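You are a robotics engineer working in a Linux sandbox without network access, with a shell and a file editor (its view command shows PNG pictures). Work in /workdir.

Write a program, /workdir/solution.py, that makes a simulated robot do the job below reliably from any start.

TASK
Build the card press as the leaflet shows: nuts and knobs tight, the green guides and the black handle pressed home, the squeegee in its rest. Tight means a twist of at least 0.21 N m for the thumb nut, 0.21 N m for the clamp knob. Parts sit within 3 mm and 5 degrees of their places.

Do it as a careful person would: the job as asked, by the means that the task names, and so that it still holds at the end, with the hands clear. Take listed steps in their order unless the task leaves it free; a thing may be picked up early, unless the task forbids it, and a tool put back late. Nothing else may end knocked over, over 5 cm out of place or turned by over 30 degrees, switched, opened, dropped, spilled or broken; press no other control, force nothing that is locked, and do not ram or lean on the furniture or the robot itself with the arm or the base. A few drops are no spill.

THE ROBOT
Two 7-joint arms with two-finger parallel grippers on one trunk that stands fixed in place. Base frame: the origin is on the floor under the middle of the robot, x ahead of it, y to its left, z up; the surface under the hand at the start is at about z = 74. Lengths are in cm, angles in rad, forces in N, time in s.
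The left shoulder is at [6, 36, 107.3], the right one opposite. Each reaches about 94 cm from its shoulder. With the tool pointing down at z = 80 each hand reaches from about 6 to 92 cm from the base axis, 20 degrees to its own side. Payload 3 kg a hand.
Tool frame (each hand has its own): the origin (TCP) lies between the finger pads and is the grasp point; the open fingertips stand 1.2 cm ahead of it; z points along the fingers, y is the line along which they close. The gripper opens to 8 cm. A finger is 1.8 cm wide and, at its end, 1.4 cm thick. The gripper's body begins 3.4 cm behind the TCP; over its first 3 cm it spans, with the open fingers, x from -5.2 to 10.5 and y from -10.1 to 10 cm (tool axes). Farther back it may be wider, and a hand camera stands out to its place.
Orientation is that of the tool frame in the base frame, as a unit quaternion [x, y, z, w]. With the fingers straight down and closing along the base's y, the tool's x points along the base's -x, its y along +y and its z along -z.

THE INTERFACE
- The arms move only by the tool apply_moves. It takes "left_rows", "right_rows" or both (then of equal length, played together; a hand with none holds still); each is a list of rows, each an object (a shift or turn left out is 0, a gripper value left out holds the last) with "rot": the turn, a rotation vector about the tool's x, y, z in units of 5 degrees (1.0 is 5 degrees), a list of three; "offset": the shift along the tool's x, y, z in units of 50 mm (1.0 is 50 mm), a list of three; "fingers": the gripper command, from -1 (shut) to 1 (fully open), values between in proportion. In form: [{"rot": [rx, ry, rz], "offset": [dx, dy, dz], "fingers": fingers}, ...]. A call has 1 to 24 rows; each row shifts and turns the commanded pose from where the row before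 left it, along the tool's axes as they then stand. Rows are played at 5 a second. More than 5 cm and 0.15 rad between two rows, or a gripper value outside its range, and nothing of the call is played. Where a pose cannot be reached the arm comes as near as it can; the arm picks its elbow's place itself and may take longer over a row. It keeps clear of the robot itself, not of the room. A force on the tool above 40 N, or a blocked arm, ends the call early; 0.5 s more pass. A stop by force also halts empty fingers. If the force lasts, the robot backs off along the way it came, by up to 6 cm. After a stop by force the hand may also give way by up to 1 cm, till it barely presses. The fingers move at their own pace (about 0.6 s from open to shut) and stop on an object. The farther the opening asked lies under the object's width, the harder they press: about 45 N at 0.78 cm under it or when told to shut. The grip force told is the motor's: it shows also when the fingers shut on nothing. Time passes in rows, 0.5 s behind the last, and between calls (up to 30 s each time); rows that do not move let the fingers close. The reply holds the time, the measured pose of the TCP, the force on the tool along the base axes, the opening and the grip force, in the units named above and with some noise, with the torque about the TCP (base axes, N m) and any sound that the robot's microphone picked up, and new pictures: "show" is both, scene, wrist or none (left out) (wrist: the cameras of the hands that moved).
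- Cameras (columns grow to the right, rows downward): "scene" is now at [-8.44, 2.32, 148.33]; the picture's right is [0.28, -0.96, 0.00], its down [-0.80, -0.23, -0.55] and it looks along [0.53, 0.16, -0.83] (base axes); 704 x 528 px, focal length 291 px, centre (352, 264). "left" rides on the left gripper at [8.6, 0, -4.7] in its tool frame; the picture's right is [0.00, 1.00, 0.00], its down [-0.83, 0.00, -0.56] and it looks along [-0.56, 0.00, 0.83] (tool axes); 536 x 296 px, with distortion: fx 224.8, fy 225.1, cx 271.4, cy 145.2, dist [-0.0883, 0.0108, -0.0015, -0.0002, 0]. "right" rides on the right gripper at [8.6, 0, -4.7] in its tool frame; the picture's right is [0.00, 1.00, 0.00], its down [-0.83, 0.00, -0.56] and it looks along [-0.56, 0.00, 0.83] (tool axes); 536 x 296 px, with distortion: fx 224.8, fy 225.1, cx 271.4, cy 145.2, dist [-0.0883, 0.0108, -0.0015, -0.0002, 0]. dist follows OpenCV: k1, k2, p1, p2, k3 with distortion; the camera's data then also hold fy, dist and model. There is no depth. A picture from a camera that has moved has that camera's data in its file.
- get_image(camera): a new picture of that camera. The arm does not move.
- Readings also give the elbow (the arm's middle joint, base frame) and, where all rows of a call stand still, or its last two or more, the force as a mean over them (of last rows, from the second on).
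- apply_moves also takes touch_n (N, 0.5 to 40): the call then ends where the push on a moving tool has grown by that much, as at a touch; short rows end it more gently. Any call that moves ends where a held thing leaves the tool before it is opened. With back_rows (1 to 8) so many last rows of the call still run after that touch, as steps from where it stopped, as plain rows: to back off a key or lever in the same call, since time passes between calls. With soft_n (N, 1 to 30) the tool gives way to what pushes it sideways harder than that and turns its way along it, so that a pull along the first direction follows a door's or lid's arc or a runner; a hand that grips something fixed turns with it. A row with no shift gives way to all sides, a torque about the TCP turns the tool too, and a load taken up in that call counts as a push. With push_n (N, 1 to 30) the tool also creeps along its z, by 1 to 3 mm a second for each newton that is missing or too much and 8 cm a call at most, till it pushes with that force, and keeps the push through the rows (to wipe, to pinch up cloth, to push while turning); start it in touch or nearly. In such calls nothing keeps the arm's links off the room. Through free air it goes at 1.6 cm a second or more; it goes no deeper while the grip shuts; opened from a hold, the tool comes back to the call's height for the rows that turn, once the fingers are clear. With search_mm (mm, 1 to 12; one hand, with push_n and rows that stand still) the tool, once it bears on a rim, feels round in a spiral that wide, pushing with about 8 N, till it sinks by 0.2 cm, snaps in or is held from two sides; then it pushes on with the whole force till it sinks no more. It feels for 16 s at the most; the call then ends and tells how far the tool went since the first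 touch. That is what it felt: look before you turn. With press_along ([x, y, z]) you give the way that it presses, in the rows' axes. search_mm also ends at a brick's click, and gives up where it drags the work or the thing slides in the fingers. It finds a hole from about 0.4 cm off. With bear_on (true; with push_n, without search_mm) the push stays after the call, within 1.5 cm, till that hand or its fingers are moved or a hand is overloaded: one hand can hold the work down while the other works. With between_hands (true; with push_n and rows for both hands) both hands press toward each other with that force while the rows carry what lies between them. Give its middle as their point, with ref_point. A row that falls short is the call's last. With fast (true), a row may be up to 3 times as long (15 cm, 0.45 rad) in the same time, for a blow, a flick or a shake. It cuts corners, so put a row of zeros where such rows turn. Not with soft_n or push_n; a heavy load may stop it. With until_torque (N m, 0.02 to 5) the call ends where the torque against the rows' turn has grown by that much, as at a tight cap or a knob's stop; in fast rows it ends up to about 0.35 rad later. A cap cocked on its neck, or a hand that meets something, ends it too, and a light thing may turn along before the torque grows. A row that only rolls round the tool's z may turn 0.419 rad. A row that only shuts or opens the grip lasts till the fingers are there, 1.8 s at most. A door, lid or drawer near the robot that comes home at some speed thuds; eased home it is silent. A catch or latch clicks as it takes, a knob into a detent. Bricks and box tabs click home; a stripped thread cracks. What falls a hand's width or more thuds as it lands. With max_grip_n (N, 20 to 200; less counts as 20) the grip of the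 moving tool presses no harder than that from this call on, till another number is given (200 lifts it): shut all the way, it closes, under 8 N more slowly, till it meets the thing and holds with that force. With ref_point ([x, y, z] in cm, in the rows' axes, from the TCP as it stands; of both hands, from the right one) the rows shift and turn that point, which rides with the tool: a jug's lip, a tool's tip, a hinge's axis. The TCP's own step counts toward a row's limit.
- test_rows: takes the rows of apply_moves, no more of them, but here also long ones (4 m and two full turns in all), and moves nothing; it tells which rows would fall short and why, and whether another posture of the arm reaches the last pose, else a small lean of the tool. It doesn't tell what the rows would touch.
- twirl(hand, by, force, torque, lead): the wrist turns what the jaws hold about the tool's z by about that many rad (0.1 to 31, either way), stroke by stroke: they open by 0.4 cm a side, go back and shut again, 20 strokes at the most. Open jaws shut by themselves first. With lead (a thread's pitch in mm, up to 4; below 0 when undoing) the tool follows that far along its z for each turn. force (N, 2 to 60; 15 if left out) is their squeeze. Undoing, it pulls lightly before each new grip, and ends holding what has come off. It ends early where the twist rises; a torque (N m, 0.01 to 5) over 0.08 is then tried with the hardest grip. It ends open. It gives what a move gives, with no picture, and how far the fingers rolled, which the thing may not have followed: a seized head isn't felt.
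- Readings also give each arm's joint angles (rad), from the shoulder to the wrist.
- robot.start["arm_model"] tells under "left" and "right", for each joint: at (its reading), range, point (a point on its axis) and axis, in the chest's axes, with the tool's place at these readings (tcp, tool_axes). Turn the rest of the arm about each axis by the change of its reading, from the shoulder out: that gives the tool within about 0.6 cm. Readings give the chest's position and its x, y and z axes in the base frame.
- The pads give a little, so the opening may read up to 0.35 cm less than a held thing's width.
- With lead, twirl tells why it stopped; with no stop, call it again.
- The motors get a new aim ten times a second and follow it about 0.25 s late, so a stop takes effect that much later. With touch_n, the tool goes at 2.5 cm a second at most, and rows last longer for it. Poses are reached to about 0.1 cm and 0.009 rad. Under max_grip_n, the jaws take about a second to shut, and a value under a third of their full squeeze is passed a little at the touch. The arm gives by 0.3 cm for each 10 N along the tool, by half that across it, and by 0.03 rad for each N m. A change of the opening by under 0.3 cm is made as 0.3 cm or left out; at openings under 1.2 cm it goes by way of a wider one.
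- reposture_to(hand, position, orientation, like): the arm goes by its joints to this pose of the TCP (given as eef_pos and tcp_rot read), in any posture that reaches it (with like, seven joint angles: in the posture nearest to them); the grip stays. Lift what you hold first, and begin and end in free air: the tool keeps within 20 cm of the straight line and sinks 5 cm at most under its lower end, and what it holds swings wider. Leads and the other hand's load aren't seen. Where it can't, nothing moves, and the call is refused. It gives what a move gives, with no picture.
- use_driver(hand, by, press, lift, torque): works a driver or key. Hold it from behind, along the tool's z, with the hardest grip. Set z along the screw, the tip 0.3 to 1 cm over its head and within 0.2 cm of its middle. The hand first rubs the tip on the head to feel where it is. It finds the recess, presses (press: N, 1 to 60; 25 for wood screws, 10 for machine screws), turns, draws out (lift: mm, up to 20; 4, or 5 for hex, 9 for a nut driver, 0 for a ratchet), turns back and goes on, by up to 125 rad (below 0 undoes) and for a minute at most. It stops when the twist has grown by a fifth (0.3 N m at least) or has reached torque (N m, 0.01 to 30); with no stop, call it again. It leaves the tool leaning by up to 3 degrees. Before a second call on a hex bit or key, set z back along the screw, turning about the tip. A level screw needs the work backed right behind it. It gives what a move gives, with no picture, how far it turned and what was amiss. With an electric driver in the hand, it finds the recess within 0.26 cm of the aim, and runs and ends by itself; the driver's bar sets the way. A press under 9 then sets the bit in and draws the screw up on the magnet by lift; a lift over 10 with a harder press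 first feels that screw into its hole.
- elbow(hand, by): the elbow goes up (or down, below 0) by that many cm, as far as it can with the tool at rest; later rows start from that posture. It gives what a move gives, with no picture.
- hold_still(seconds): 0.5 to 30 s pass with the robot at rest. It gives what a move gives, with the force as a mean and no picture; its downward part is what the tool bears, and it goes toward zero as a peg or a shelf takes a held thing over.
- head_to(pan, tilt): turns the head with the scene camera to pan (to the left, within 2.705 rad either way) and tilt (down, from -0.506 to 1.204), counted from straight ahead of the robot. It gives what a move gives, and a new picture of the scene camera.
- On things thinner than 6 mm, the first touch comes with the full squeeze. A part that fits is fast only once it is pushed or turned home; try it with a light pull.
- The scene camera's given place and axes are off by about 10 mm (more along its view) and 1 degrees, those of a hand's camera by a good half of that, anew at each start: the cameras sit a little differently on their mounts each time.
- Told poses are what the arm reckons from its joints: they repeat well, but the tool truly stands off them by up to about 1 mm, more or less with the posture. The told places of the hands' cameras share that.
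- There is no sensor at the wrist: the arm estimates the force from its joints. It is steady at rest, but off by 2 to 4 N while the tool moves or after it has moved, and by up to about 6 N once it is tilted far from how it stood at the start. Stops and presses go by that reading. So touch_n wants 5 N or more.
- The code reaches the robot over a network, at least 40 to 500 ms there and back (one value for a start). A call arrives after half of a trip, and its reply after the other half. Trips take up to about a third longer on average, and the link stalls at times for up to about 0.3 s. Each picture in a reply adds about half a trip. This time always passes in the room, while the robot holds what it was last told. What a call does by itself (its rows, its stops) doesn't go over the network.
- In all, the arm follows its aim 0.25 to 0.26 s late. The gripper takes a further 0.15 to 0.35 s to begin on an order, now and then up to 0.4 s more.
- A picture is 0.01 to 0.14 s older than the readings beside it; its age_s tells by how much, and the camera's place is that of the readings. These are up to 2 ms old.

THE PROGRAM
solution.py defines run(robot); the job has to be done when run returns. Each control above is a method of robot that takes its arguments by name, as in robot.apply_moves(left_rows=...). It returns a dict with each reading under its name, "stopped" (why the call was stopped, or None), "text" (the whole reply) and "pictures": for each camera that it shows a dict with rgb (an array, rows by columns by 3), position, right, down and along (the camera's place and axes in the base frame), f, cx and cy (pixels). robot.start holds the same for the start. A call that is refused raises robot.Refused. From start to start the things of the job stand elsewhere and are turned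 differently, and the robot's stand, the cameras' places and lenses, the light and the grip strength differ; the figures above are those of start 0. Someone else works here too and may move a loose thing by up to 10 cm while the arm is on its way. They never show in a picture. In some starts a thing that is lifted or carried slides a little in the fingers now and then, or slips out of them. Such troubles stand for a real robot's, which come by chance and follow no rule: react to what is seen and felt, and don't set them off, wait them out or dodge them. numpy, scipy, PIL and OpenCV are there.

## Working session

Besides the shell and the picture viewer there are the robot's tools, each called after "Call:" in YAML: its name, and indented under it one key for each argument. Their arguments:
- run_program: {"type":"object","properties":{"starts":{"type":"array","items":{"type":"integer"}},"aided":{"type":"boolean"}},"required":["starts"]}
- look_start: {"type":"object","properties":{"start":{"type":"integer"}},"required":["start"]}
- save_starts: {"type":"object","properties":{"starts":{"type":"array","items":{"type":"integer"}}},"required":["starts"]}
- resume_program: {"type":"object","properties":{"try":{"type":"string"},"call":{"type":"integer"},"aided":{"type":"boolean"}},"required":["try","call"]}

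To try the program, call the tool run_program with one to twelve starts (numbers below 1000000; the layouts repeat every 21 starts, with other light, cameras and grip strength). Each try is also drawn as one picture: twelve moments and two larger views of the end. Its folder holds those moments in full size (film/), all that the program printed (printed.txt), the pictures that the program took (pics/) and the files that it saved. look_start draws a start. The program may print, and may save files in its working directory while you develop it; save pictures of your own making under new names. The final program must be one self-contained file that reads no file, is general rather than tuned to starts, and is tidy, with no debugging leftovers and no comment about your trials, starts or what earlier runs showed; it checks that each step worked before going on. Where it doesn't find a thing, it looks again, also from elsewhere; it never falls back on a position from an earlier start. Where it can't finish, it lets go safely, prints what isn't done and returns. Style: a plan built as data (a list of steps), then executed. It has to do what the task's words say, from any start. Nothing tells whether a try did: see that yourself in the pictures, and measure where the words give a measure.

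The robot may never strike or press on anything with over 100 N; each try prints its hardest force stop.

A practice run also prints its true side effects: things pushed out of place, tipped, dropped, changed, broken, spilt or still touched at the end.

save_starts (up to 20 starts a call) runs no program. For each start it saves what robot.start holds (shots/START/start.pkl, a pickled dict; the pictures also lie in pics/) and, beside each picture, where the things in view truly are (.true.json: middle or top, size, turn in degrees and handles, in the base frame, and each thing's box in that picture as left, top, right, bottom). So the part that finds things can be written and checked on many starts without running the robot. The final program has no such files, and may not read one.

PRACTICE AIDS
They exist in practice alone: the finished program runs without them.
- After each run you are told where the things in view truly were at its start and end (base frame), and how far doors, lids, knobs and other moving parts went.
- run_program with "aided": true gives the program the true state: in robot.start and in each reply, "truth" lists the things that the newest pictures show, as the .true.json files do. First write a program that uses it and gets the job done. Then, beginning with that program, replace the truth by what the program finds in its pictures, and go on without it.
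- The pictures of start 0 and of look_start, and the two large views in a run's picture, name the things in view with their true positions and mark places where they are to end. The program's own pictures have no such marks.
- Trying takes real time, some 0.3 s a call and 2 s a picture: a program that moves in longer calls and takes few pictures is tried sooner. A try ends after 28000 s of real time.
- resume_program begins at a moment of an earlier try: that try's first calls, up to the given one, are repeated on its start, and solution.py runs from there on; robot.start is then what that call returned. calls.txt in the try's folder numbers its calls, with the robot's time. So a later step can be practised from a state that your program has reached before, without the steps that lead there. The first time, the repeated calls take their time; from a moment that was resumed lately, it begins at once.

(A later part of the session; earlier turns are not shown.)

Call:
run_program:
  starts: [400,401,402,403,404,405,406,407,408,409]

```text
start 400: the program ran to its end; ended at 2264 s after 675 calls; force stops 0; side effects: none; picture: runs/033_start400/film.png
truly, at the start (base frame, cm): bearing block middle [51.5, -7.0, 75.9], turned -90.0 degrees; bearing cover middle [61.2, -13.1, 75.3], turned 100.0 degrees; bearing block middle [51.5, -13.0, 75.9], turned -90.0 degrees; bearing cover middle [45.8, -37.1, 74.4], turned 41.0 degrees; hinge beam middle [41.5, 42.0, 77.1], turned -90.0 degrees; small screen middle [56.0, 38.6, 76.3], turned -74.0 degrees; clamp bar middle [63.0, -26.6, 75.3], turned 44.0 degrees; card squeegee middle [33.6, 48.7, 77.6], turned 83.0 degrees; thumb nut middle [61.2, -7.4, 75.6], turned 76.0 degrees; thumb nut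 middle [43.3, -7.1, 75.6], turned -93.0 degrees; clamp knob middle [31.1, -19.4, 75.1], turned -127.0 degrees; clamp knob middle [49.1, -34.9, 74.9], turned -159.0 degrees; screen guide middle [32.9, -8.5, 76.2], turned 16.0 degrees; screen guide middle [41.4, -17.8, 76.0], turned 73.0 degrees; screen guide middle [34.3, -27.1, 76.0], turned 154.0 degrees; screen guide middle [33.2, -31.7, 75.1], turned 172.0 degrees
truly, at the end (base frame, cm): bearing block middle [58.9, 2.5, 77.9], turned 90.0 degrees; bearing cover middle [59.0, 2.5, 79.3], turned -90.0 degrees; bearing block middle [59.0, 23.5, 77.9], turned 90.0 degrees; bearing cover middle [59.0, 23.5, 79.3], turned 91.0 degrees; hinge beam middle [56.6, 12.9, 79.1], turned -90.0 degrees; small screen middle [47.5, 12.9, 78.7], turned -90.0 degrees; clamp bar middle [56.3, 13.0, 79.3], turned 90.0 degrees; card squeegee middle [35.5, 13.1, 79.8], turned -90.0 degrees; thumb nut middle [61.0, 2.5, 80.5], turned 128.0 degrees; thumb nut middle [61.0, 23.5, 80.5], turned 50.0 degrees; clamp knob middle [56.4, 7.4, 80.7], turned -6.0 degrees; clamp knob middle [56.4, 18.4, 80.7], turned 126.0 degrees; screen guide middle [42.9, 22.8, 77.4], turned -62.0 degrees; screen guide middle [38.7, 18.5, 77.4], turned -1.0 degrees; screen guide middle [42.9, 3.2, 77.4], turned -56.0 degrees; screen guide middle [38.7, 7.5, 77.4], turned -13.0 degrees
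In place: block
In place: block
In place: beam
In place: cover
Setback: the cover is not in the fingers
In place: cover
In place: nut
In place: nut
In place: guide
In place: guide
In place: guide
In place: guide
In place: screen
In place: bar
In place: knob
In place: knob
In place: handle
In place: squeegee
The card press is built.

start 401: the program ran to its end; ended at 1792 s after 599 calls; force stops 0; side effects: none; picture: runs/033_start401/film.png
truly, at the start (base frame, cm): bearing block middle [43.7, -6.8, 75.9], turned -168.0 degrees; bearing cover middle [56.0, -35.8, 74.4], turned -84.0 degrees; bearing block middle [39.9, -16.9, 75.9], turned 171.0 degrees; bearing cover middle [46.5, -25.0, 75.3], turned -90.0 degrees; hinge beam middle [36.5, 42.0, 77.1], turned -90.0 degrees; small screen middle [57.8, 48.6, 76.3], turned -176.0 degrees; clamp bar middle [56.0, -16.0, 75.3], turned -90.0 degrees; card squeegee middle [30.0, 42.0, 77.8], turned -90.0 degrees; thumb nut middle [34.8, -5.7, 75.6], turned 46.0 degrees; thumb nut middle [49.1, -7.5, 75.6], turned 178.0 degrees; clamp knob middle [65.2, -19.3, 74.9], turned -114.0 degrees; clamp knob middle [61.6, -11.8, 74.9], turned 126.0 degrees; screen guide middle [35.2, -11.4, 76.0], turned -2.0 degrees; screen guide middle [32.1, -36.5, 75.1], turned -63.0 degrees; screen guide middle [33.2, -31.2, 75.1], turned -120.0 degrees; screen guide middle [38.5, -31.7, 75.1], turned 152.0 degrees
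truly, at the end (base frame, cm): bearing block middle [53.9, 2.5, 77.9], turned 90.0 degrees; bearing cover middle [54.0, 23.5, 79.3], turned 90.0 degrees; bearing block middle [53.9, 23.5, 77.9], turned -90.0 degrees; bearing cover middle [54.0, 2.5, 79.3], turned -90.0 degrees; hinge beam middle [51.5, 13.1, 79.1], turned -90.0 degrees; small screen middle [42.6, 13.1, 78.7], turned -90.0 degrees; clamp bar middle [51.2, 13.1, 79.3], turned -90.0 degrees; card squeegee middle [30.5, 12.9, 79.8], turned 90.0 degrees; thumb nut middle [56.0, 23.5, 80.5], turned -71.0 degrees; thumb nut middle [56.1, 2.5, 80.5], turned -128.0 degrees; clamp knob middle [51.3, 18.6, 80.7], turned 0.0 degrees; clamp knob middle [51.3, 7.6, 80.7], turned 133.0 degrees; screen guide middle [37.9, 22.8, 77.4], turned -103.0 degrees; screen guide middle [33.7, 18.5, 77.4], turned -141.0 degrees; screen guide middle [38.0, 3.2, 77.4], turned -92.0 degrees; screen guide middle [33.7, 7.5, 77.4], turned -35.0 degrees
In place: block
In place: block
In place: beam
In place: cover
In place: cover
In place: nut
In place: nut
In place: guide
In place: guide
In place: guide
In place: guide
In place: screen
In place: bar
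In place: knob
In place: knob
In place: handle
In place: squeegee
The card press is built.

start 402: the program ran to its end; ended at 1825 s after 585 calls; force stops 0; side effects: none; picture: runs/033_start402/film.png
truly, at the start (base frame, cm): bearing block middle [48.6, -7.2, 75.9], turned 168.0 degrees; bearing cover middle [51.5, -19.0, 75.3], turned -90.0 degrees; bearing block middle [55.2, -13.3, 75.9], turned 111.0 degrees; bearing cover middle [46.4, -36.6, 74.4], turned 178.0 degrees; hinge beam middle [41.5, 42.0, 77.1], turned -90.0 degrees; small screen middle [57.8, 46.2, 76.3], turned -97.0 degrees; clamp bar middle [65.1, -36.3, 74.4], turned 159.0 degrees; card squeegee middle [35.0, 42.0, 77.8], turned -90.0 degrees; thumb nut middle [31.0, -5.7, 75.1], turned -15.0 degrees; thumb nut middle [42.9, -5.4, 75.6], turned -17.0 degrees; clamp knob middle [59.9, -23.5, 75.8], turned -177.0 degrees; clamp knob middle [69.7, -17.7, 74.9], turned -15.0 degrees; screen guide middle [55.8, -4.7, 76.0], turned -115.0 degrees; screen guide middle [67.6, -12.5, 75.1], turned 29.0 degrees; screen guide middle [37.1, -29.0, 76.0], turned 127.0 degrees; screen guide middle [71.9, -31.2, 75.1], turned 27.0 degrees
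truly, at the end (base frame, cm): bearing block middle [58.8, 23.4, 77.9], turned -90.0 degrees; bearing cover middle [58.8, 2.5, 79.3], turned 90.0 degrees; bearing block middle [58.8, 2.4, 77.9], turned 90.0 degrees; bearing cover middle [58.8, 23.5, 79.3], turned -90.0 degrees; hinge beam middle [56.5, 12.8, 79.1], turned -90.0 degrees; small screen middle [47.4, 12.9, 78.7], turned -90.0 degrees; clamp bar middle [56.2, 12.8, 79.3], turned 90.0 degrees; card squeegee middle [35.2, 13.0, 79.8], turned 90.0 degrees; thumb nut middle [60.9, 23.5, 80.5], turned 38.0 degrees; thumb nut middle [60.9, 2.5, 80.5], turned -21.0 degrees; clamp knob middle [56.2, 18.3, 80.7], turned -148.0 degrees; clamp knob middle [56.3, 7.3, 80.7], turned 88.0 degrees; screen guide middle [38.6, 18.4, 77.4], turned -30.0 degrees; screen guide middle [42.8, 3.1, 77.4], turned 45.0 degrees; screen guide middle [38.6, 7.4, 77.4], turned 160.0 degrees; screen guide middle [42.8, 22.7, 77.4], turned -27.0 degrees
In place: block
In place: block
In place: beam
In place: cover
In place: cover
In place: nut
In place: nut
In place: guide
In place: guide
In place: guide
In place: guide
In place: screen
In place: bar
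In place: knob
In place: knob
In place: handle
In place: squeegee
The card press is built.

start 403: the program ran to its end; ended at 1872 s after 595 calls; force stops 0; side effects: none; picture: runs/033_start403/film.png
truly, at the start (base frame, cm): bearing block middle [61.5, 3.0, 75.9], turned -90.0 degrees; bearing cover middle [70.9, -18.7, 75.3], turned 176.0 degrees; bearing block middle [63.5, -3.4, 75.9], turned 164.0 degrees; bearing cover middle [55.2, -25.5, 74.4], turned -72.0 degrees; hinge beam middle [52.1, 57.2, 77.1], turned 93.0 degrees; small screen middle [71.2, 56.7, 76.3], turned -171.0 degrees; clamp bar middle [76.8, -4.2, 75.2], turned 170.0 degrees; card squeegee middle [45.0, 52.0, 77.8], turned -90.0 degrees; thumb nut middle [53.0, 5.0, 75.6], turned -90.0 degrees; thumb nut middle [56.9, -1.0, 75.6], turned -92.0 degrees; clamp knob middle [54.6, -10.4, 75.8], turned 49.0 degrees; clamp knob middle [65.4, -19.2, 75.8], turned 158.0 degrees; screen guide middle [39.8, 24.7, 75.1], turned -138.0 degrees; screen guide middle [42.9, -2.2, 76.2], turned 1.0 degrees; screen guide middle [61.8, -10.9, 76.0], turned 115.0 degrees; screen guide middle [77.9, -18.5, 75.1], turned 10.0 degrees
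truly, at the end (base frame, cm): bearing block middle [68.8, 12.4, 77.9], turned -90.0 degrees; bearing cover middle [68.8, 12.4, 79.3], turned -90.0 degrees; bearing block middle [68.8, 33.4, 77.9], turned -90.0 degrees; bearing cover middle [68.8, 33.4, 79.3], turned -91.0 degrees; hinge beam middle [66.4, 22.8, 79.1], turned -90.0 degrees; small screen middle [57.4, 22.8, 78.7], turned -90.0 degrees; clamp bar middle [66.2, 22.8, 79.3], turned -90.0 degrees; card squeegee middle [45.4, 23.0, 79.8], turned -90.0 degrees; thumb nut middle [70.9, 33.4, 80.5], turned -16.0 degrees; thumb nut middle [70.9, 12.4, 80.5], turned 178.0 degrees; clamp knob middle [66.2, 17.3, 80.7], turned -151.0 degrees; clamp knob middle [66.2, 28.3, 80.7], turned -179.0 degrees; screen guide middle [52.8, 13.1, 77.4], turned 159.0 degrees; screen guide middle [52.8, 32.7, 77.4], turned -160.0 degrees; screen guide middle [48.6, 28.4, 77.4], turned -179.0 degrees; screen guide middle [48.6, 17.4, 77.4], turned 171.0 degrees
In place: block
In place: block
In place: beam
In place: cover
In place: cover
In place: nut
In place: nut
In place: guide
In place: guide
In place: guide
In place: guide
In place: screen
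In place: bar
In place: knob
In place: knob
In place: handle
In place: squeegee
The card press is built.

start 404: the program ran to its end; ended at 2218 s after 664 calls; force stops 0; side effects: none; picture: runs/033_start404/film.png
truly, at the start (base frame, cm): bearing block middle [53.0, 4.1, 75.9], turned -4.0 degrees; bearing cover middle [51.0, -4.2, 75.3], turned 143.0 degrees; bearing block middle [55.0, -21.6, 75.6], turned 15.0 degrees; bearing cover middle [39.8, -12.2, 75.3], turned -179.0 degrees; hinge beam middle [41.5, 52.0, 77.1], turned -90.0 degrees; small screen middle [58.9, 61.0, 76.3], turned 56.0 degrees; clamp bar middle [71.7, -6.6, 74.9], turned -143.0 degrees; card squeegee middle [33.0, 51.5, 77.6], turned 95.0 degrees; thumb nut middle [30.5, 1.0, 75.3], turned -97.0 degrees; thumb nut middle [43.0, -0.5, 75.6], turned -90.0 degrees; clamp knob middle [48.0, -18.1, 75.8], turned 3.0 degrees; clamp knob middle [36.9, -21.0, 75.3], turned -120.0 degrees; screen guide middle [29.9, 13.2, 75.1], turned -123.0 degrees; screen guide middle [33.3, -14.4, 76.0], turned -169.0 degrees; screen guide middle [30.3, -16.3, 75.1], turned 138.0 degrees; screen guide middle [42.8, -23.0, 75.1], turned 134.0 degrees
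truly, at the end (base frame, cm): bearing block middle [58.9, 33.4, 77.9], turned 90.0 degrees; bearing cover middle [58.8, 12.3, 79.3], turned -90.0 degrees; bearing block middle [58.8, 12.4, 77.9], turned 90.0 degrees; bearing cover middle [58.9, 33.3, 79.3], turned -90.0 degrees; hinge beam middle [56.5, 22.8, 79.1], turned -90.0 degrees; small screen middle [47.6, 22.9, 78.7], turned -90.0 degrees; clamp bar middle [56.3, 22.9, 79.3], turned -90.0 degrees; card squeegee middle [35.3, 23.1, 79.8], turned -90.0 degrees; thumb nut middle [61.0, 33.4, 80.5], turned -88.0 degrees; thumb nut middle [60.9, 12.4, 80.5], turned -153.0 degrees; clamp knob middle [56.3, 17.3, 80.7], turned -28.0 degrees; clamp knob middle [56.3, 28.3, 80.7], turned 7.0 degrees; screen guide middle [38.7, 28.5, 77.4], turned -168.0 degrees; screen guide middle [42.8, 13.2, 77.4], turned 173.0 degrees; screen guide middle [38.6, 17.5, 77.4], turned 32.0 degrees; screen guide middle [42.9, 32.8, 77.4], turned 128.0 degrees
In place: block
In place: block
In place: beam
In place: cover
In place: cover
Setback: the nut is not in the fingers
In place: nut
In place: nut
In place: guide
In place: guide
In place: guide
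In place: guide
In place: screen
In place: bar
In place: knob
In place: knob
In place: handle
In place: squeegee
The card press is built.

start 405: the program ran to its end; ended at 2206 s after 662 calls; force stops 0; side effects: none; picture: runs/033_start405/film.png
truly, at the start (base frame, cm): bearing block middle [53.3, 1.7, 75.9], turned 87.0 degrees; bearing cover middle [47.7, -16.6, 75.3], turned -16.0 degrees; bearing block middle [41.1, -27.3, 75.0], turned -80.0 degrees; bearing cover middle [28.5, -26.1, 75.1], turned -28.0 degrees; hinge beam middle [36.5, 47.0, 77.1], turned -90.0 degrees; small screen middle [51.0, 47.0, 76.3], turned -90.0 degrees; clamp bar middle [60.5, -11.9, 75.3], turned -143.0 degrees; card squeegee middle [30.0, 47.0, 77.8], turned -90.0 degrees; thumb nut middle [26.1, -5.0, 74.9], turned 111.0 degrees; thumb nut middle [42.6, -6.1, 75.6], turned -101.0 degrees; clamp knob middle [37.0, -14.5, 75.8], turned 53.0 degrees; clamp knob middle [47.6, -26.8, 75.3], turned -5.0 degrees; screen guide middle [25.1, 2.6, 75.3], turned 130.0 degrees; screen guide middle [28.1, -14.9, 76.0], turned 167.0 degrees; screen guide middle [48.6, -9.8, 76.0], turned 16.0 degrees; screen guide middle [31.0, -19.7, 76.8], turned -90.0 degrees
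truly, at the end (base frame, cm): bearing block middle [53.9, 7.5, 77.9], turned 90.0 degrees; bearing cover middle [53.9, 7.5, 79.3], turned -90.0 degrees; bearing block middle [53.9, 28.5, 77.9], turned -90.0 degrees; bearing cover middle [53.9, 28.6, 79.3], turned -90.0 degrees; hinge beam middle [51.5, 18.0, 79.1], turned -90.0 degrees; small screen middle [42.5, 18.0, 78.7], turned -90.0 degrees; clamp bar middle [51.3, 18.1, 79.3], turned -90.0 degrees; card squeegee middle [30.4, 18.0, 79.8], turned 90.0 degrees; thumb nut middle [56.0, 28.6, 80.5], turned -79.0 degrees; thumb nut middle [56.1, 7.6, 80.5], turned -108.0 degrees; clamp knob middle [51.3, 12.5, 80.7], turned -154.0 degrees; clamp knob middle [51.3, 23.5, 80.7], turned 8.0 degrees; screen guide middle [33.7, 23.5, 77.4], turned 119.0 degrees; screen guide middle [38.0, 8.2, 77.4], turned 40.0 degrees; screen guide middle [33.8, 12.5, 77.4], turned 19.0 degrees; screen guide middle [37.9, 27.8, 77.4], turned 121.0 degrees
In place: block
In place: block
In place: beam
In place: cover
In place: cover
In place: nut
In place: nut
In place: guide
In place: guide
In place: guide
In place: guide
Setback: the screen does not lie as it seemed to
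In place: screen
In place: bar
In place: knob
In place: knob
In place: handle
In place: squeegee
The card press is built.

start 406: the program ran to its end; ended at 2246 s after 638 calls; force stops 0; side effects: none; picture: runs/033_start406/film.png
truly, at the start (base frame, cm): bearing block middle [49.8, 6.1, 75.9], turned 80.0 degrees; bearing cover middle [41.9, -27.9, 74.4], turned 14.0 degrees; bearing block middle [69.1, -3.5, 75.0], turned 60.0 degrees; bearing cover middle [60.4, -20.4, 75.2], turned -53.0 degrees; hinge beam middle [41.5, 52.0, 77.1], turned -90.0 degrees; small screen middle [58.4, 56.4, 76.3], turned 163.0 degrees; clamp bar middle [61.0, -6.0, 75.3], turned -90.0 degrees; card squeegee middle [35.0, 52.0, 77.8], turned -90.0 degrees; thumb nut middle [60.7, 5.8, 75.6], turned -110.0 degrees; thumb nut middle [43.0, -0.5, 75.6], turned -90.0 degrees; clamp knob middle [51.6, -4.4, 75.8], turned -45.0 degrees; clamp knob middle [67.8, -17.3, 74.9], turned -139.0 degrees; screen guide middle [32.8, 3.3, 76.0], turned -79.0 degrees; screen guide middle [51.5, -23.7, 75.1], turned 155.0 degrees; screen guide middle [39.1, -4.7, 76.2], turned -54.0 degrees; screen guide middle [29.9, -5.2, 75.1], turned -93.0 degrees
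truly, at the end (base frame, cm): bearing block middle [58.9, 12.5, 77.9], turned 90.0 degrees; bearing cover middle [58.8, 12.5, 79.3], turned 90.0 degrees; bearing block middle [58.8, 33.4, 77.9], turned -90.0 degrees; bearing cover middle [58.8, 33.4, 79.3], turned -90.0 degrees; hinge beam middle [56.5, 22.9, 79.1], turned -90.0 degrees; small screen middle [47.4, 22.8, 78.7], turned -90.0 degrees; clamp bar middle [56.2, 23.0, 79.3], turned -90.0 degrees; card squeegee middle [35.4, 22.9, 79.8], turned 90.0 degrees; thumb nut middle [60.9, 12.4, 80.5], turned -132.0 degrees; thumb nut middle [60.9, 33.4, 80.5], turned 160.0 degrees; clamp knob middle [56.3, 17.4, 80.7], turned 99.0 degrees; clamp knob middle [56.2, 28.4, 80.7], turned -141.0 degrees; screen guide middle [42.8, 13.1, 77.4], turned 21.0 degrees; screen guide middle [38.6, 28.4, 77.4], turned 25.0 degrees; screen guide middle [42.8, 32.7, 77.4], turned 144.0 degrees; screen guide middle [38.6, 17.4, 77.4], turned 42.0 degrees
In place: block
In place: block
In place: beam
In place: cover
In place: cover
In place: nut
In place: nut
In place: guide
In place: guide
In place: guide
In place: guide
In place: screen
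In place: bar
Setback: the knob is not where it was
In place: knob
In place: knob
In place: handle
In place: squeegee
The card press is built.

start 407: the program ran to its end; ended at 1064 s after 487 calls; force stops 0; side effects: none; picture: runs/033_start407/film.png
truly, at the start (base frame, cm): bearing block middle [71.5, 3.0, 75.9], turned -90.0 degrees; bearing cover middle [51.9, -14.9, 75.3], turned -143.0 degrees; bearing block middle [90.8, -10.0, 75.0], turned 71.0 degrees; bearing cover middle [64.2, -18.0, 75.3], turned 109.0 degrees; hinge beam middle [64.5, 52.8, 77.1], turned 81.0 degrees; small screen middle [82.6, 58.1, 76.3], turned -38.0 degrees; clamp bar middle [81.0, -6.0, 75.3], turned -90.0 degrees; card squeegee middle [52.1, 49.5, 77.6], turned 84.0 degrees; thumb nut middle [76.0, -1.8, 75.6], turned 178.0 degrees; thumb nut middle [63.0, -0.5, 75.6], turned -90.0 degrees; clamp knob middle [74.6, -26.5, 74.9], turned -56.0 degrees; clamp knob middle [68.9, -24.9, 74.9], turned -147.0 degrees; screen guide middle [62.5, 4.7, 76.0], turned -84.0 degrees; screen guide middle [69.5, -4.2, 76.0], turned 120.0 degrees; screen guide middle [60.7, -11.8, 76.0], turned -155.0 degrees; screen guide middle [55.3, -24.7, 75.1], turned -138.0 degrees
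truly, at the end (base frame, cm): bearing block middle [79.0, 12.6, 77.9], turned -90.0 degrees; bearing cover middle [51.9, -14.9, 75.3], turned -143.0 degrees; bearing block middle [93.9, -14.4, 75.0], turned 73.0 degrees; bearing cover middle [64.2, -18.0, 75.3], turned 109.0 degrees; hinge beam middle [64.5, 52.8, 77.1], turned 81.0 degrees; small screen middle [82.6, 58.1, 76.3], turned -38.0 degrees; clamp bar middle [81.0, -6.0, 75.3], turned -90.0 degrees; card squeegee middle [52.1, 49.5, 77.6], turned 84.0 degrees; thumb nut middle [76.0, -1.8, 75.6], turned 178.0 degrees; thumb nut middle [63.0, -0.5, 75.6], turned -90.0 degrees; clamp knob middle [74.6, -26.5, 74.9], turned -56.0 degrees; clamp knob middle [68.9, -24.9, 74.9], turned -147.0 degrees; screen guide middle [62.5, 4.7, 76.0], turned -84.0 degrees; screen guide middle [69.5, -4.2, 76.0], turned 120.0 degrees; screen guide middle [60.7, -11.8, 76.0], turned -155.0 degrees; screen guide middle [55.3, -24.7, 75.1], turned -138.0 degrees
In place: block
Setback: the block is not where it was
Setback: the fingers could not get at the block
Setback: the fingers could not get at the block
Setback: the fingers could not get at the block
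Setback: the fingers could not get at the block
Setback: the fingers could not get at the block
Setback: the fingers could not get at the block
Setback: the fingers could not get at the block
Setback: the fingers could not get at the block
Setback: the fingers could not get at the block
Not done: block, beam, cover, cover, nut, nut, guide, guide, guide, guide, screen, bar, knob, knob, handle, squeegee

start 408: the program ran to its end; ended at 2116 s after 727 calls; force stops 0; side effects: none; picture: runs/033_start408/film.png
truly, at the start (base frame, cm): bearing block middle [46.8, 5.6, 75.9], turned -60.0 degrees; bearing cover middle [63.5, -15.5, 74.4], turned 142.0 degrees; bearing block middle [52.3, -26.0, 75.0], turned -21.0 degrees; bearing cover middle [65.6, -4.9, 74.4], turned 164.0 degrees; hinge beam middle [36.5, 52.0, 77.1], turned -90.0 degrees; small screen middle [56.1, 58.0, 76.3], turned -21.0 degrees; clamp bar middle [56.0, -6.0, 75.3], turned -90.0 degrees; card squeegee middle [30.0, 52.0, 77.8], turned -90.0 degrees; thumb nut middle [38.0, 5.0, 75.6], turned -90.0 degrees; thumb nut middle [36.3, -0.2, 75.6], turned -53.0 degrees; clamp knob middle [39.0, -11.8, 75.8], turned -61.0 degrees; clamp knob middle [47.9, -16.5, 75.8], turned -30.0 degrees; screen guide middle [62.1, 5.1, 75.3], turned 4.0 degrees; screen guide middle [25.5, -14.6, 75.3], turned -124.0 degrees; screen guide middle [31.7, -25.3, 75.1], turned -109.0 degrees; screen guide middle [25.3, -0.6, 75.1], turned 92.0 degrees
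truly, at the end (base frame, cm): bearing block middle [53.8, 12.5, 77.9], turned -90.0 degrees; bearing cover middle [53.9, 33.5, 79.3], turned -91.0 degrees; bearing block middle [53.8, 33.5, 77.9], turned 90.0 degrees; bearing cover middle [53.8, 12.5, 79.3], turned 90.0 degrees; hinge beam middle [51.4, 22.9, 79.1], turned -90.0 degrees; small screen middle [42.4, 23.0, 78.7], turned -90.0 degrees; clamp bar middle [51.1, 23.0, 79.3], turned -90.0 degrees; card squeegee middle [30.4, 23.1, 79.8], turned 90.0 degrees; thumb nut middle [56.0, 12.5, 80.5], turned -129.0 degrees; thumb nut middle [56.0, 33.5, 80.5], turned 179.0 degrees; clamp knob middle [51.2, 17.4, 80.7], turned -158.0 degrees; clamp knob middle [51.2, 28.4, 80.7], turned 49.0 degrees; screen guide middle [37.9, 32.8, 77.4], turned -155.0 degrees; screen guide middle [33.7, 28.4, 77.4], turned -114.0 degrees; screen guide middle [37.9, 13.2, 77.4], turned -162.0 degrees; screen guide middle [33.7, 17.4, 77.4], turned 180.0 degrees
Setback: the block does not lie as it seemed to
In place: block
In place: block
In place: beam
In place: cover
In place: cover
Setback: the nut is not in the fingers
In place: nut
Setback: the left hand did not get there: stopped in row 4 (left hand): the held thing left the tool; the commanded pose is now the measured one
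In place: nut
In place: guide
In place: guide
In place: guide
In place: guide
In place: screen
In place: bar
In place: knob
In place: knob
In place: handle
In place: squeegee
The card press is built.

start 409: the program ran to its end; ended at 2042 s after 639 calls; force stops 0; side effects: none; picture: runs/033_start409/film.png
truly, at the start (base frame, cm): bearing block middle [45.3, 3.9, 75.9], turned -6.0 degrees; bearing cover middle [51.0, -10.3, 75.3], turned 176.0 degrees; bearing block middle [69.8, -8.7, 75.0], turned 139.0 degrees; bearing cover middle [50.0, -18.5, 75.3], turned -146.0 degrees; hinge beam middle [36.5, 52.0, 77.1], turned -90.0 degrees; small screen middle [53.5, 55.9, 76.3], turned -162.0 degrees; clamp bar middle [56.0, -6.0, 75.3], turned -90.0 degrees; card squeegee middle [30.0, 52.0, 77.8], turned -90.0 degrees; thumb nut middle [26.2, 2.2, 75.2], turned 157.0 degrees; thumb nut middle [38.0, -0.5, 75.6], turned -90.0 degrees; clamp knob middle [39.0, -27.5, 74.9], turned -83.0 degrees; clamp knob middle [27.6, -3.0, 75.8], turned -89.0 degrees; screen guide middle [50.8, 2.3, 76.0], turned -78.0 degrees; screen guide middle [62.6, -14.1, 75.3], turned 2.0 degrees; screen guide middle [24.7, -8.8, 75.1], turned 142.0 degrees; screen guide middle [48.4, -4.6, 76.0], turned -94.0 degrees
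truly, at the end (base frame, cm): bearing block middle [53.9, 12.4, 77.9], turned -90.0 degrees; bearing cover middle [54.0, 33.4, 79.3], turned 90.0 degrees; bearing block middle [53.9, 33.4, 77.9], turned -90.0 degrees; bearing cover middle [53.9, 12.4, 79.3], turned -90.0 degrees; hinge beam middle [51.5, 22.9, 79.1], turned -90.0 degrees; small screen middle [42.4, 23.0, 78.7], turned -91.0 degrees; clamp bar middle [51.3, 23.0, 79.3], turned -91.0 degrees; card squeegee middle [30.3, 23.2, 79.8], turned 90.0 degrees; thumb nut middle [56.1, 33.4, 80.5], turned 37.0 degrees; thumb nut middle [55.9, 12.4, 80.5], turned 170.0 degrees; clamp knob middle [51.2, 17.4, 80.7], turned -72.0 degrees; clamp knob middle [51.3, 28.4, 80.7], turned -92.0 degrees; screen guide middle [33.7, 17.6, 77.4], turned 167.0 degrees; screen guide middle [38.0, 32.8, 77.4], turned -155.0 degrees; screen guide middle [37.8, 13.2, 77.4], turned 127.0 degrees; screen guide middle [33.8, 28.6, 77.4], turned -177.0 degrees
In place: block
In place: block
In place: beam
In place: cover
In place: cover
In place: nut
In place: nut
In place: guide
In place: guide
In place: guide
In place: guide
In place: screen
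In place: bar
In place: knob
In place: knob
In place: handle
Setback: the base is not where it was
In place: squeegee
The card press is built.
```

```bash
cd /workdir/runs/033_start407; ls; ls pics | wc -l; sed -n 80,125p calls.txt | cut -c1-220; cat /workdir/src/g_plan.py
```

```text
calls.txt
film
film.png
pics
printed.txt
solution.py
446
80 192.5 s apply_moves
81 194.2 s apply_moves
82 199.1 s apply_moves
83 200.7 s apply_moves
84 202.2 s apply_moves
85 204.6 s apply_moves
86 205.8 s apply_moves
87 209.5 s apply_moves
88 210.7 s apply_moves
89 218.0 s apply_moves
90 223.8 s apply_moves
91 225.5 s apply_moves
92 226.7 s apply_moves
93 232.2 s apply_moves
94 233.3 s apply_moves
95 235.2 s apply_moves
96 238.8 s apply_moves
97 240.0 s apply_moves
98 242.4 s apply_moves
99 243.6 s apply_moves
100 246.1 s apply_moves
101 247.3 s apply_moves
102 249.7 s apply_moves
103 250.8 s apply_moves
104 253.0 s apply_moves
105 254.1 s apply_moves
106 256.4 s apply_moves
107 257.6 s apply_moves
108 259.9 s apply_moves
109 261.0 s apply_moves
110 263.4 s apply_moves
111 264.5 s apply_moves
112 266.6 s apply_moves
113 267.8 s apply_moves
114 270.3 s apply_moves
115 272.1 s apply_moves
116 274.6 s apply_moves
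117 275.7 s apply_moves
118 278.1 s apply_moves
119 279.3 s apply_moves
120 281.6 s apply_moves
121 282.7 s apply_moves
122 285.0 s apply_moves
123 286.1 s apply_moves
124 288.4 s apply_moves
125 289.7 s apply_moves


# ---------------------------------------------------------------- choosing grasps

STEEPEST = 58
REGRASP = 12
# How much wider than a part the fingers open, the room around them, and the cost of not having it.
GAPES = (0.4, 0, np.inf), (0.7, 0.15, 6), (1.4, 0.45, 1.5)


def tilt(tools):
    return angle(tools[..., :3, 2], -Z)


def finger_room(tools, widths, heights, within=0):
    return heights.headroom(tools, finger_points(widths), within) > 0.07


def room_cost(tools, widths, heights):
    """How cramped the hand is at each pose around a part of that width; infinite without room."""
    widths = np.broadcast_to(widths, len(tools))
    cost = np.where(tilt(tools) < STEEPEST, (tilt(tools) / 25) ** 2 + tilt(tools) / 25, np.inf)
    for lift, gape, within, penalty in [(0, 0, 0, np.inf), (1.5, *GAPES[0])] + [(0, *entry) for entry in GAPES]:
        left = np.flatnonzero(cost < np.inf)
        raised = shifted(tools[left], lift * way_up(tools[left]))
        cost[left[~finger_room(raised, widths[left] + gape, heights, within)]] += penalty
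    for within, needed, penalty in ((0.45, 0.2, np.inf), (1.5, 0.6, 1.5)):
        left = np.flatnonzero(cost < np.inf)
        cost[left[heights.headroom(tools[left], PALM_POINTS, within) < needed]] += penalty
    return cost


def opening(tool, width, heights):
    """The widest opening around a part of that width for which there is room."""
    gapes = [gape for gape, within, _ in GAPES if finger_room(tool[None], width + gape, heights, within)[0]]
    return min(8, width + max(gapes, default=GAPES[0][0]))


def pose_cost(arms, tools, widths, heights):
    """For each arm, the cost of working at each tool pose and of coming down to it."""
    room = room_cost(tools, widths, heights)
    free = np.flatnonzero(room < np.inf)
    costs = np.tile(room, (len(arms), 1))
    for arm, cost in zip(arms, costs):
        cost[free] += np.maximum(arm.strain(tools[free], heights), arm.strain(shifted(tools[free], 5 * Z), heights))
    return costs


def grasp_costs(arms, kind, at, heights, allowed=np.s_[:]):
    """By arm and grasp, for a part at this pose: the least cost, and the tool pose that has it."""
    tools = kind.tools(at)
    costs = np.full((len(arms), *tools.shape[:2]), np.inf)
    widths = np.repeat(kind.widths[allowed], tools.shape[1])
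    flat = pose_cost(arms, tools[allowed].reshape(-1, 4, 4), widths, heights)
    costs[:, allowed] = flat.reshape(len(arms), -1, tools.shape[1])
    return costs.min(2), tools[np.arange(len(tools)), costs.argmin(2)]


def rough_grasp(arms, kind, at, heights):
    """The cost, the arm, the tool pose and the width of any grasp that gets hold of a part that lies
    awkwardly. The part may turn as the fingers shut."""
    skin, options = carry(at, kind.skin), []
    points = [kind.middle, *(point for point in kind.hold_points if length(point) > 1.5)]
    for point, yaw, pitch, depth in itertools.product(points, range(0, 360, 10), SOME_PITCH, (0.25, 0.55, 0.85)):
        spot, rot = carry(at, point), tool_turn(yaw, pitch)
        along, across, _ = ((skin - spot) @ tool_turn(yaw)).T
        across = across[abs(along) < 1.6 + abs(pitch) / 30]
        tool = pose(spot + rot @ [0, (across.min() + across.max()) / 2, -depth], rot)
        options.append((tool, np.ptp(across), np.ptp(across) + length(point - kind.middle) + 6 * depth))
    tools, widths, costs = map(np.array, zip(*options))
    costs = np.where(widths < 7.4, costs, np.inf) + pose_cost(arms, tools, widths, heights)
    arm, best = np.unravel_index(costs.argmin(), costs.shape)
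    dbg('rough', kind.name, costs.min(), HANDS[arm], widths[best], P(tools[best] @ pose(rot=DOWN)))
    return costs.min(), arms[arm], tools[best], widths[best]


def best_drag(arms, part, heights):
    """The cost, the arm, the tool pose and the shift with which the shut fingertips, set on top of a part,
    draw it out of a cramped spot. Ways that have been tried count against a shift."""
    skin, middle = carry(part.pose, part.kind.skin), carry(part.pose, part.kind.middle)

    def hindrance(shift):
        bumps = [np.maximum(0, heights.height(skin + share * shift, within) - skin[:, 2]).mean()
                 for share, within in ((0.25, 0), (0.5, 0), (0.75, 0), (1, 0), (1, 1.5))]
        off_table = heights.height(skin + 2.5 * shift).min() == 0
        return (sum(bumps) + 9 * off_table + 0.02 * abs(shift @ part.pose[:3, part.kind.lengthwise])
                + sum(0.3 * ramp(angle(shift, tried), 60, 0) for tried in part.drags))
    shift = min(circle(3.5, 0, 16), key=hindrance)
    spots = carry(part.pose, part.kind.hold_points)[:, None] + np.vstack([0 * Z, circle(0.7, 0, 6)])
    tools = np.array([pose(spot, tool_turn(yaw, pitch)) for spot in spots.reshape(-1, 3)
                      for yaw in range(0, 360, 30) for pitch in (-25, 0, 25)])
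    tools[:, 2, 3] -= HeightMap(part.solids()).headroom(tools, FINGER_POINTS, 0)
    costs = sum(pose_cost(arms, shifted(tools, share * shift), 0, heights) for share in (0, 0.5, 1))
    costs += 3 * length((tools[:, :3, 3] - middle)[:, :2])
    arm, best = np.unravel_index(costs.argmin(), costs.shape)
    dbg('drag', part.kind.name, costs.min(), HANDS[arm], P(tools[best] @ pose(rot=DOWN)), middle, shift)
    return costs.min(), arms[arm], tools[best], shift


LEVEL = HeightMap([box((5, 65), (-30, 30), (0, 1))])
LEVEL_SPOT = np.array([35, 0, 1])


def release(kind, grip, width, up, highest=0.15):
    """The cost and the tool pose for letting go of a held part on a floor at the origin, so that it
    comes to lie with this direction of it up. It may hang that high over the floor."""
    ups = kind.symmetries[:, :3, :3] @ unit(up) @ grip[:3, :3].T
    up = ups[ups[:, 2].argmin()]
    lean = angle(up, -Z)
    if lean > STEEPEST + kind.slack:
        return np.inf, None
    slacks = np.linspace(0, min(lean, kind.slack), 3)
    tools = np.array([pose(rot=DOWN @ turn(unit(np.cross(up, -Z)) * (lean - slack))) for slack in slacks])
    below, fingers = (-(tools[:, 2, :3] @ points.T).min(1)
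                      for points in (carry(grip, kind.shape.corners), finger_points(width + 1.4)))
    hang = np.clip(fingers + 0.1 - below, 0, highest)
    tools[:, 2, 3] = below + hang
    costs = room_cost(shifted(tools, LEVEL_SPOT), width, LEVEL) + slacks / 4 + 8 * hang
    return costs.min(), tools[costs.argmin()]


class Handling:
    """The ways to bring a kind of part to its goal: in one grasp, or by setting it down in between
    to turn it over or to change hands."""

    def __init__(self, scene, kind, goal, heights):
        self.scene, self.arms, self.kind, self.goal = scene, scene.arms, kind, goal
        self.direct = grasp_costs(self.arms, kind, goal, heights, kind.fitting)[0]
        arrive = np.array([[release(kind, inverse(grasp), width, up)[0]
                            for grasp, width in zip(kind.grasps, kind.widths)] for up in kind.lies])
        leave = np.array([self.level_costs(rest) for rest in kind.rests])
        self.onward = self.direct + kind.costs
        for _ in kind.lies:
            self.from_rest = (leave + self.onward.min(0)).min(1)
            self.onward = np.minimum(self.direct, REGRASP + (arrive + self.from_rest[:, None]).min(0)) + kind.costs

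    def level_costs(self, lying):
        """The cost of each grasp of the part as it lies on a free floor at the origin."""
        tools = self.kind.tools(shifted(lying, LEVEL_SPOT))
        widths = np.repeat(self.kind.widths, tools.shape[1])
        return room_cost(tools.reshape(-1, 4, 4), widths, LEVEL).reshape(len(tools), -1).min(1)

    def first_grasp(self, at, heights):
        """The cost, the arm, the tool pose and the width of the best grasp of a part at this pose."""
        costs, tools = grasp_costs(self.arms, self.kind, at, heights, self.onward.min(0) < np.inf)
        costs += self.onward
        arm, grasp = np.unravel_index(costs.argmin(), costs.shape)
        dbg_plan(self, arm, grasp, costs, tools, at)
        return costs.min(), self.arms[arm], tools[arm, grasp], self.kind.widths[grasp]

    def goal_tool(self, arm):
        """The best tool pose that puts the held part at its goal; None if this grip will not do."""
        if self.kind.axial and angle(arm.grip[:3, 2], -Z) > 8:
            return None
        spins = np.array([pose(rot=turn(Z * spin)) for spin in range(0, 360, 10)])
        tools = self.goal @ (spins if self.kind.axial else self.kind.symmetries) @ inverse(arm.grip)
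        costs = pose_cost([arm], shifted(tools, 0.1 * Z), arm.width, self.scene.heights())[0]
        return tools[costs.argmin()] if costs.min() < np.inf else None

    def resting_place(self, arm, aside):
        """The pose in which to let go of the held part so that a better grasp can follow. Put aside, it
        keeps its lie and stays off the base. Without room anywhere, it goes back to where it was."""
        kind, heights = self.kind, self.scene.heights()
        places = np.array([pose(spot, turn(Z * yaw)) for spot in self.scene.free_spots(kind.shape.radius, aside)
                           for yaw in range(0, 360, 30)])
        options = []
        for up, onward in [(arm.source[2, :3], 99), *([] if aside else zip(kind.lies, self.from_rest))]:
            cost, tool = release(kind, arm.grip, arm.width, up, 0.6)
            if cost < np.inf and len(places):
                options.append((cost + onward, tool))
        for _, tool in sorted(options, key=lambda option: option[0]):
            costs = pose_cost([arm], places @ tool, arm.width, heights)[0]
            lying = kind.grounded(kind.levelled(tool @ arm.grip))
            likely = np.argsort(self.level_costs(lying) + self.onward.min(0))[:4]

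            def total(number):
                onward = grasp_costs(self.arms, kind, places[number] @ lying, heights, likely)[0] + self.onward
                return costs[number] + min(99, onward.min())
            if costs.min() < np.inf:
                dbg('rest', P(lying))
                return places[min(np.argsort(costs)[:60], key=total)] @ tool @ arm.grip
        return arm.source
```

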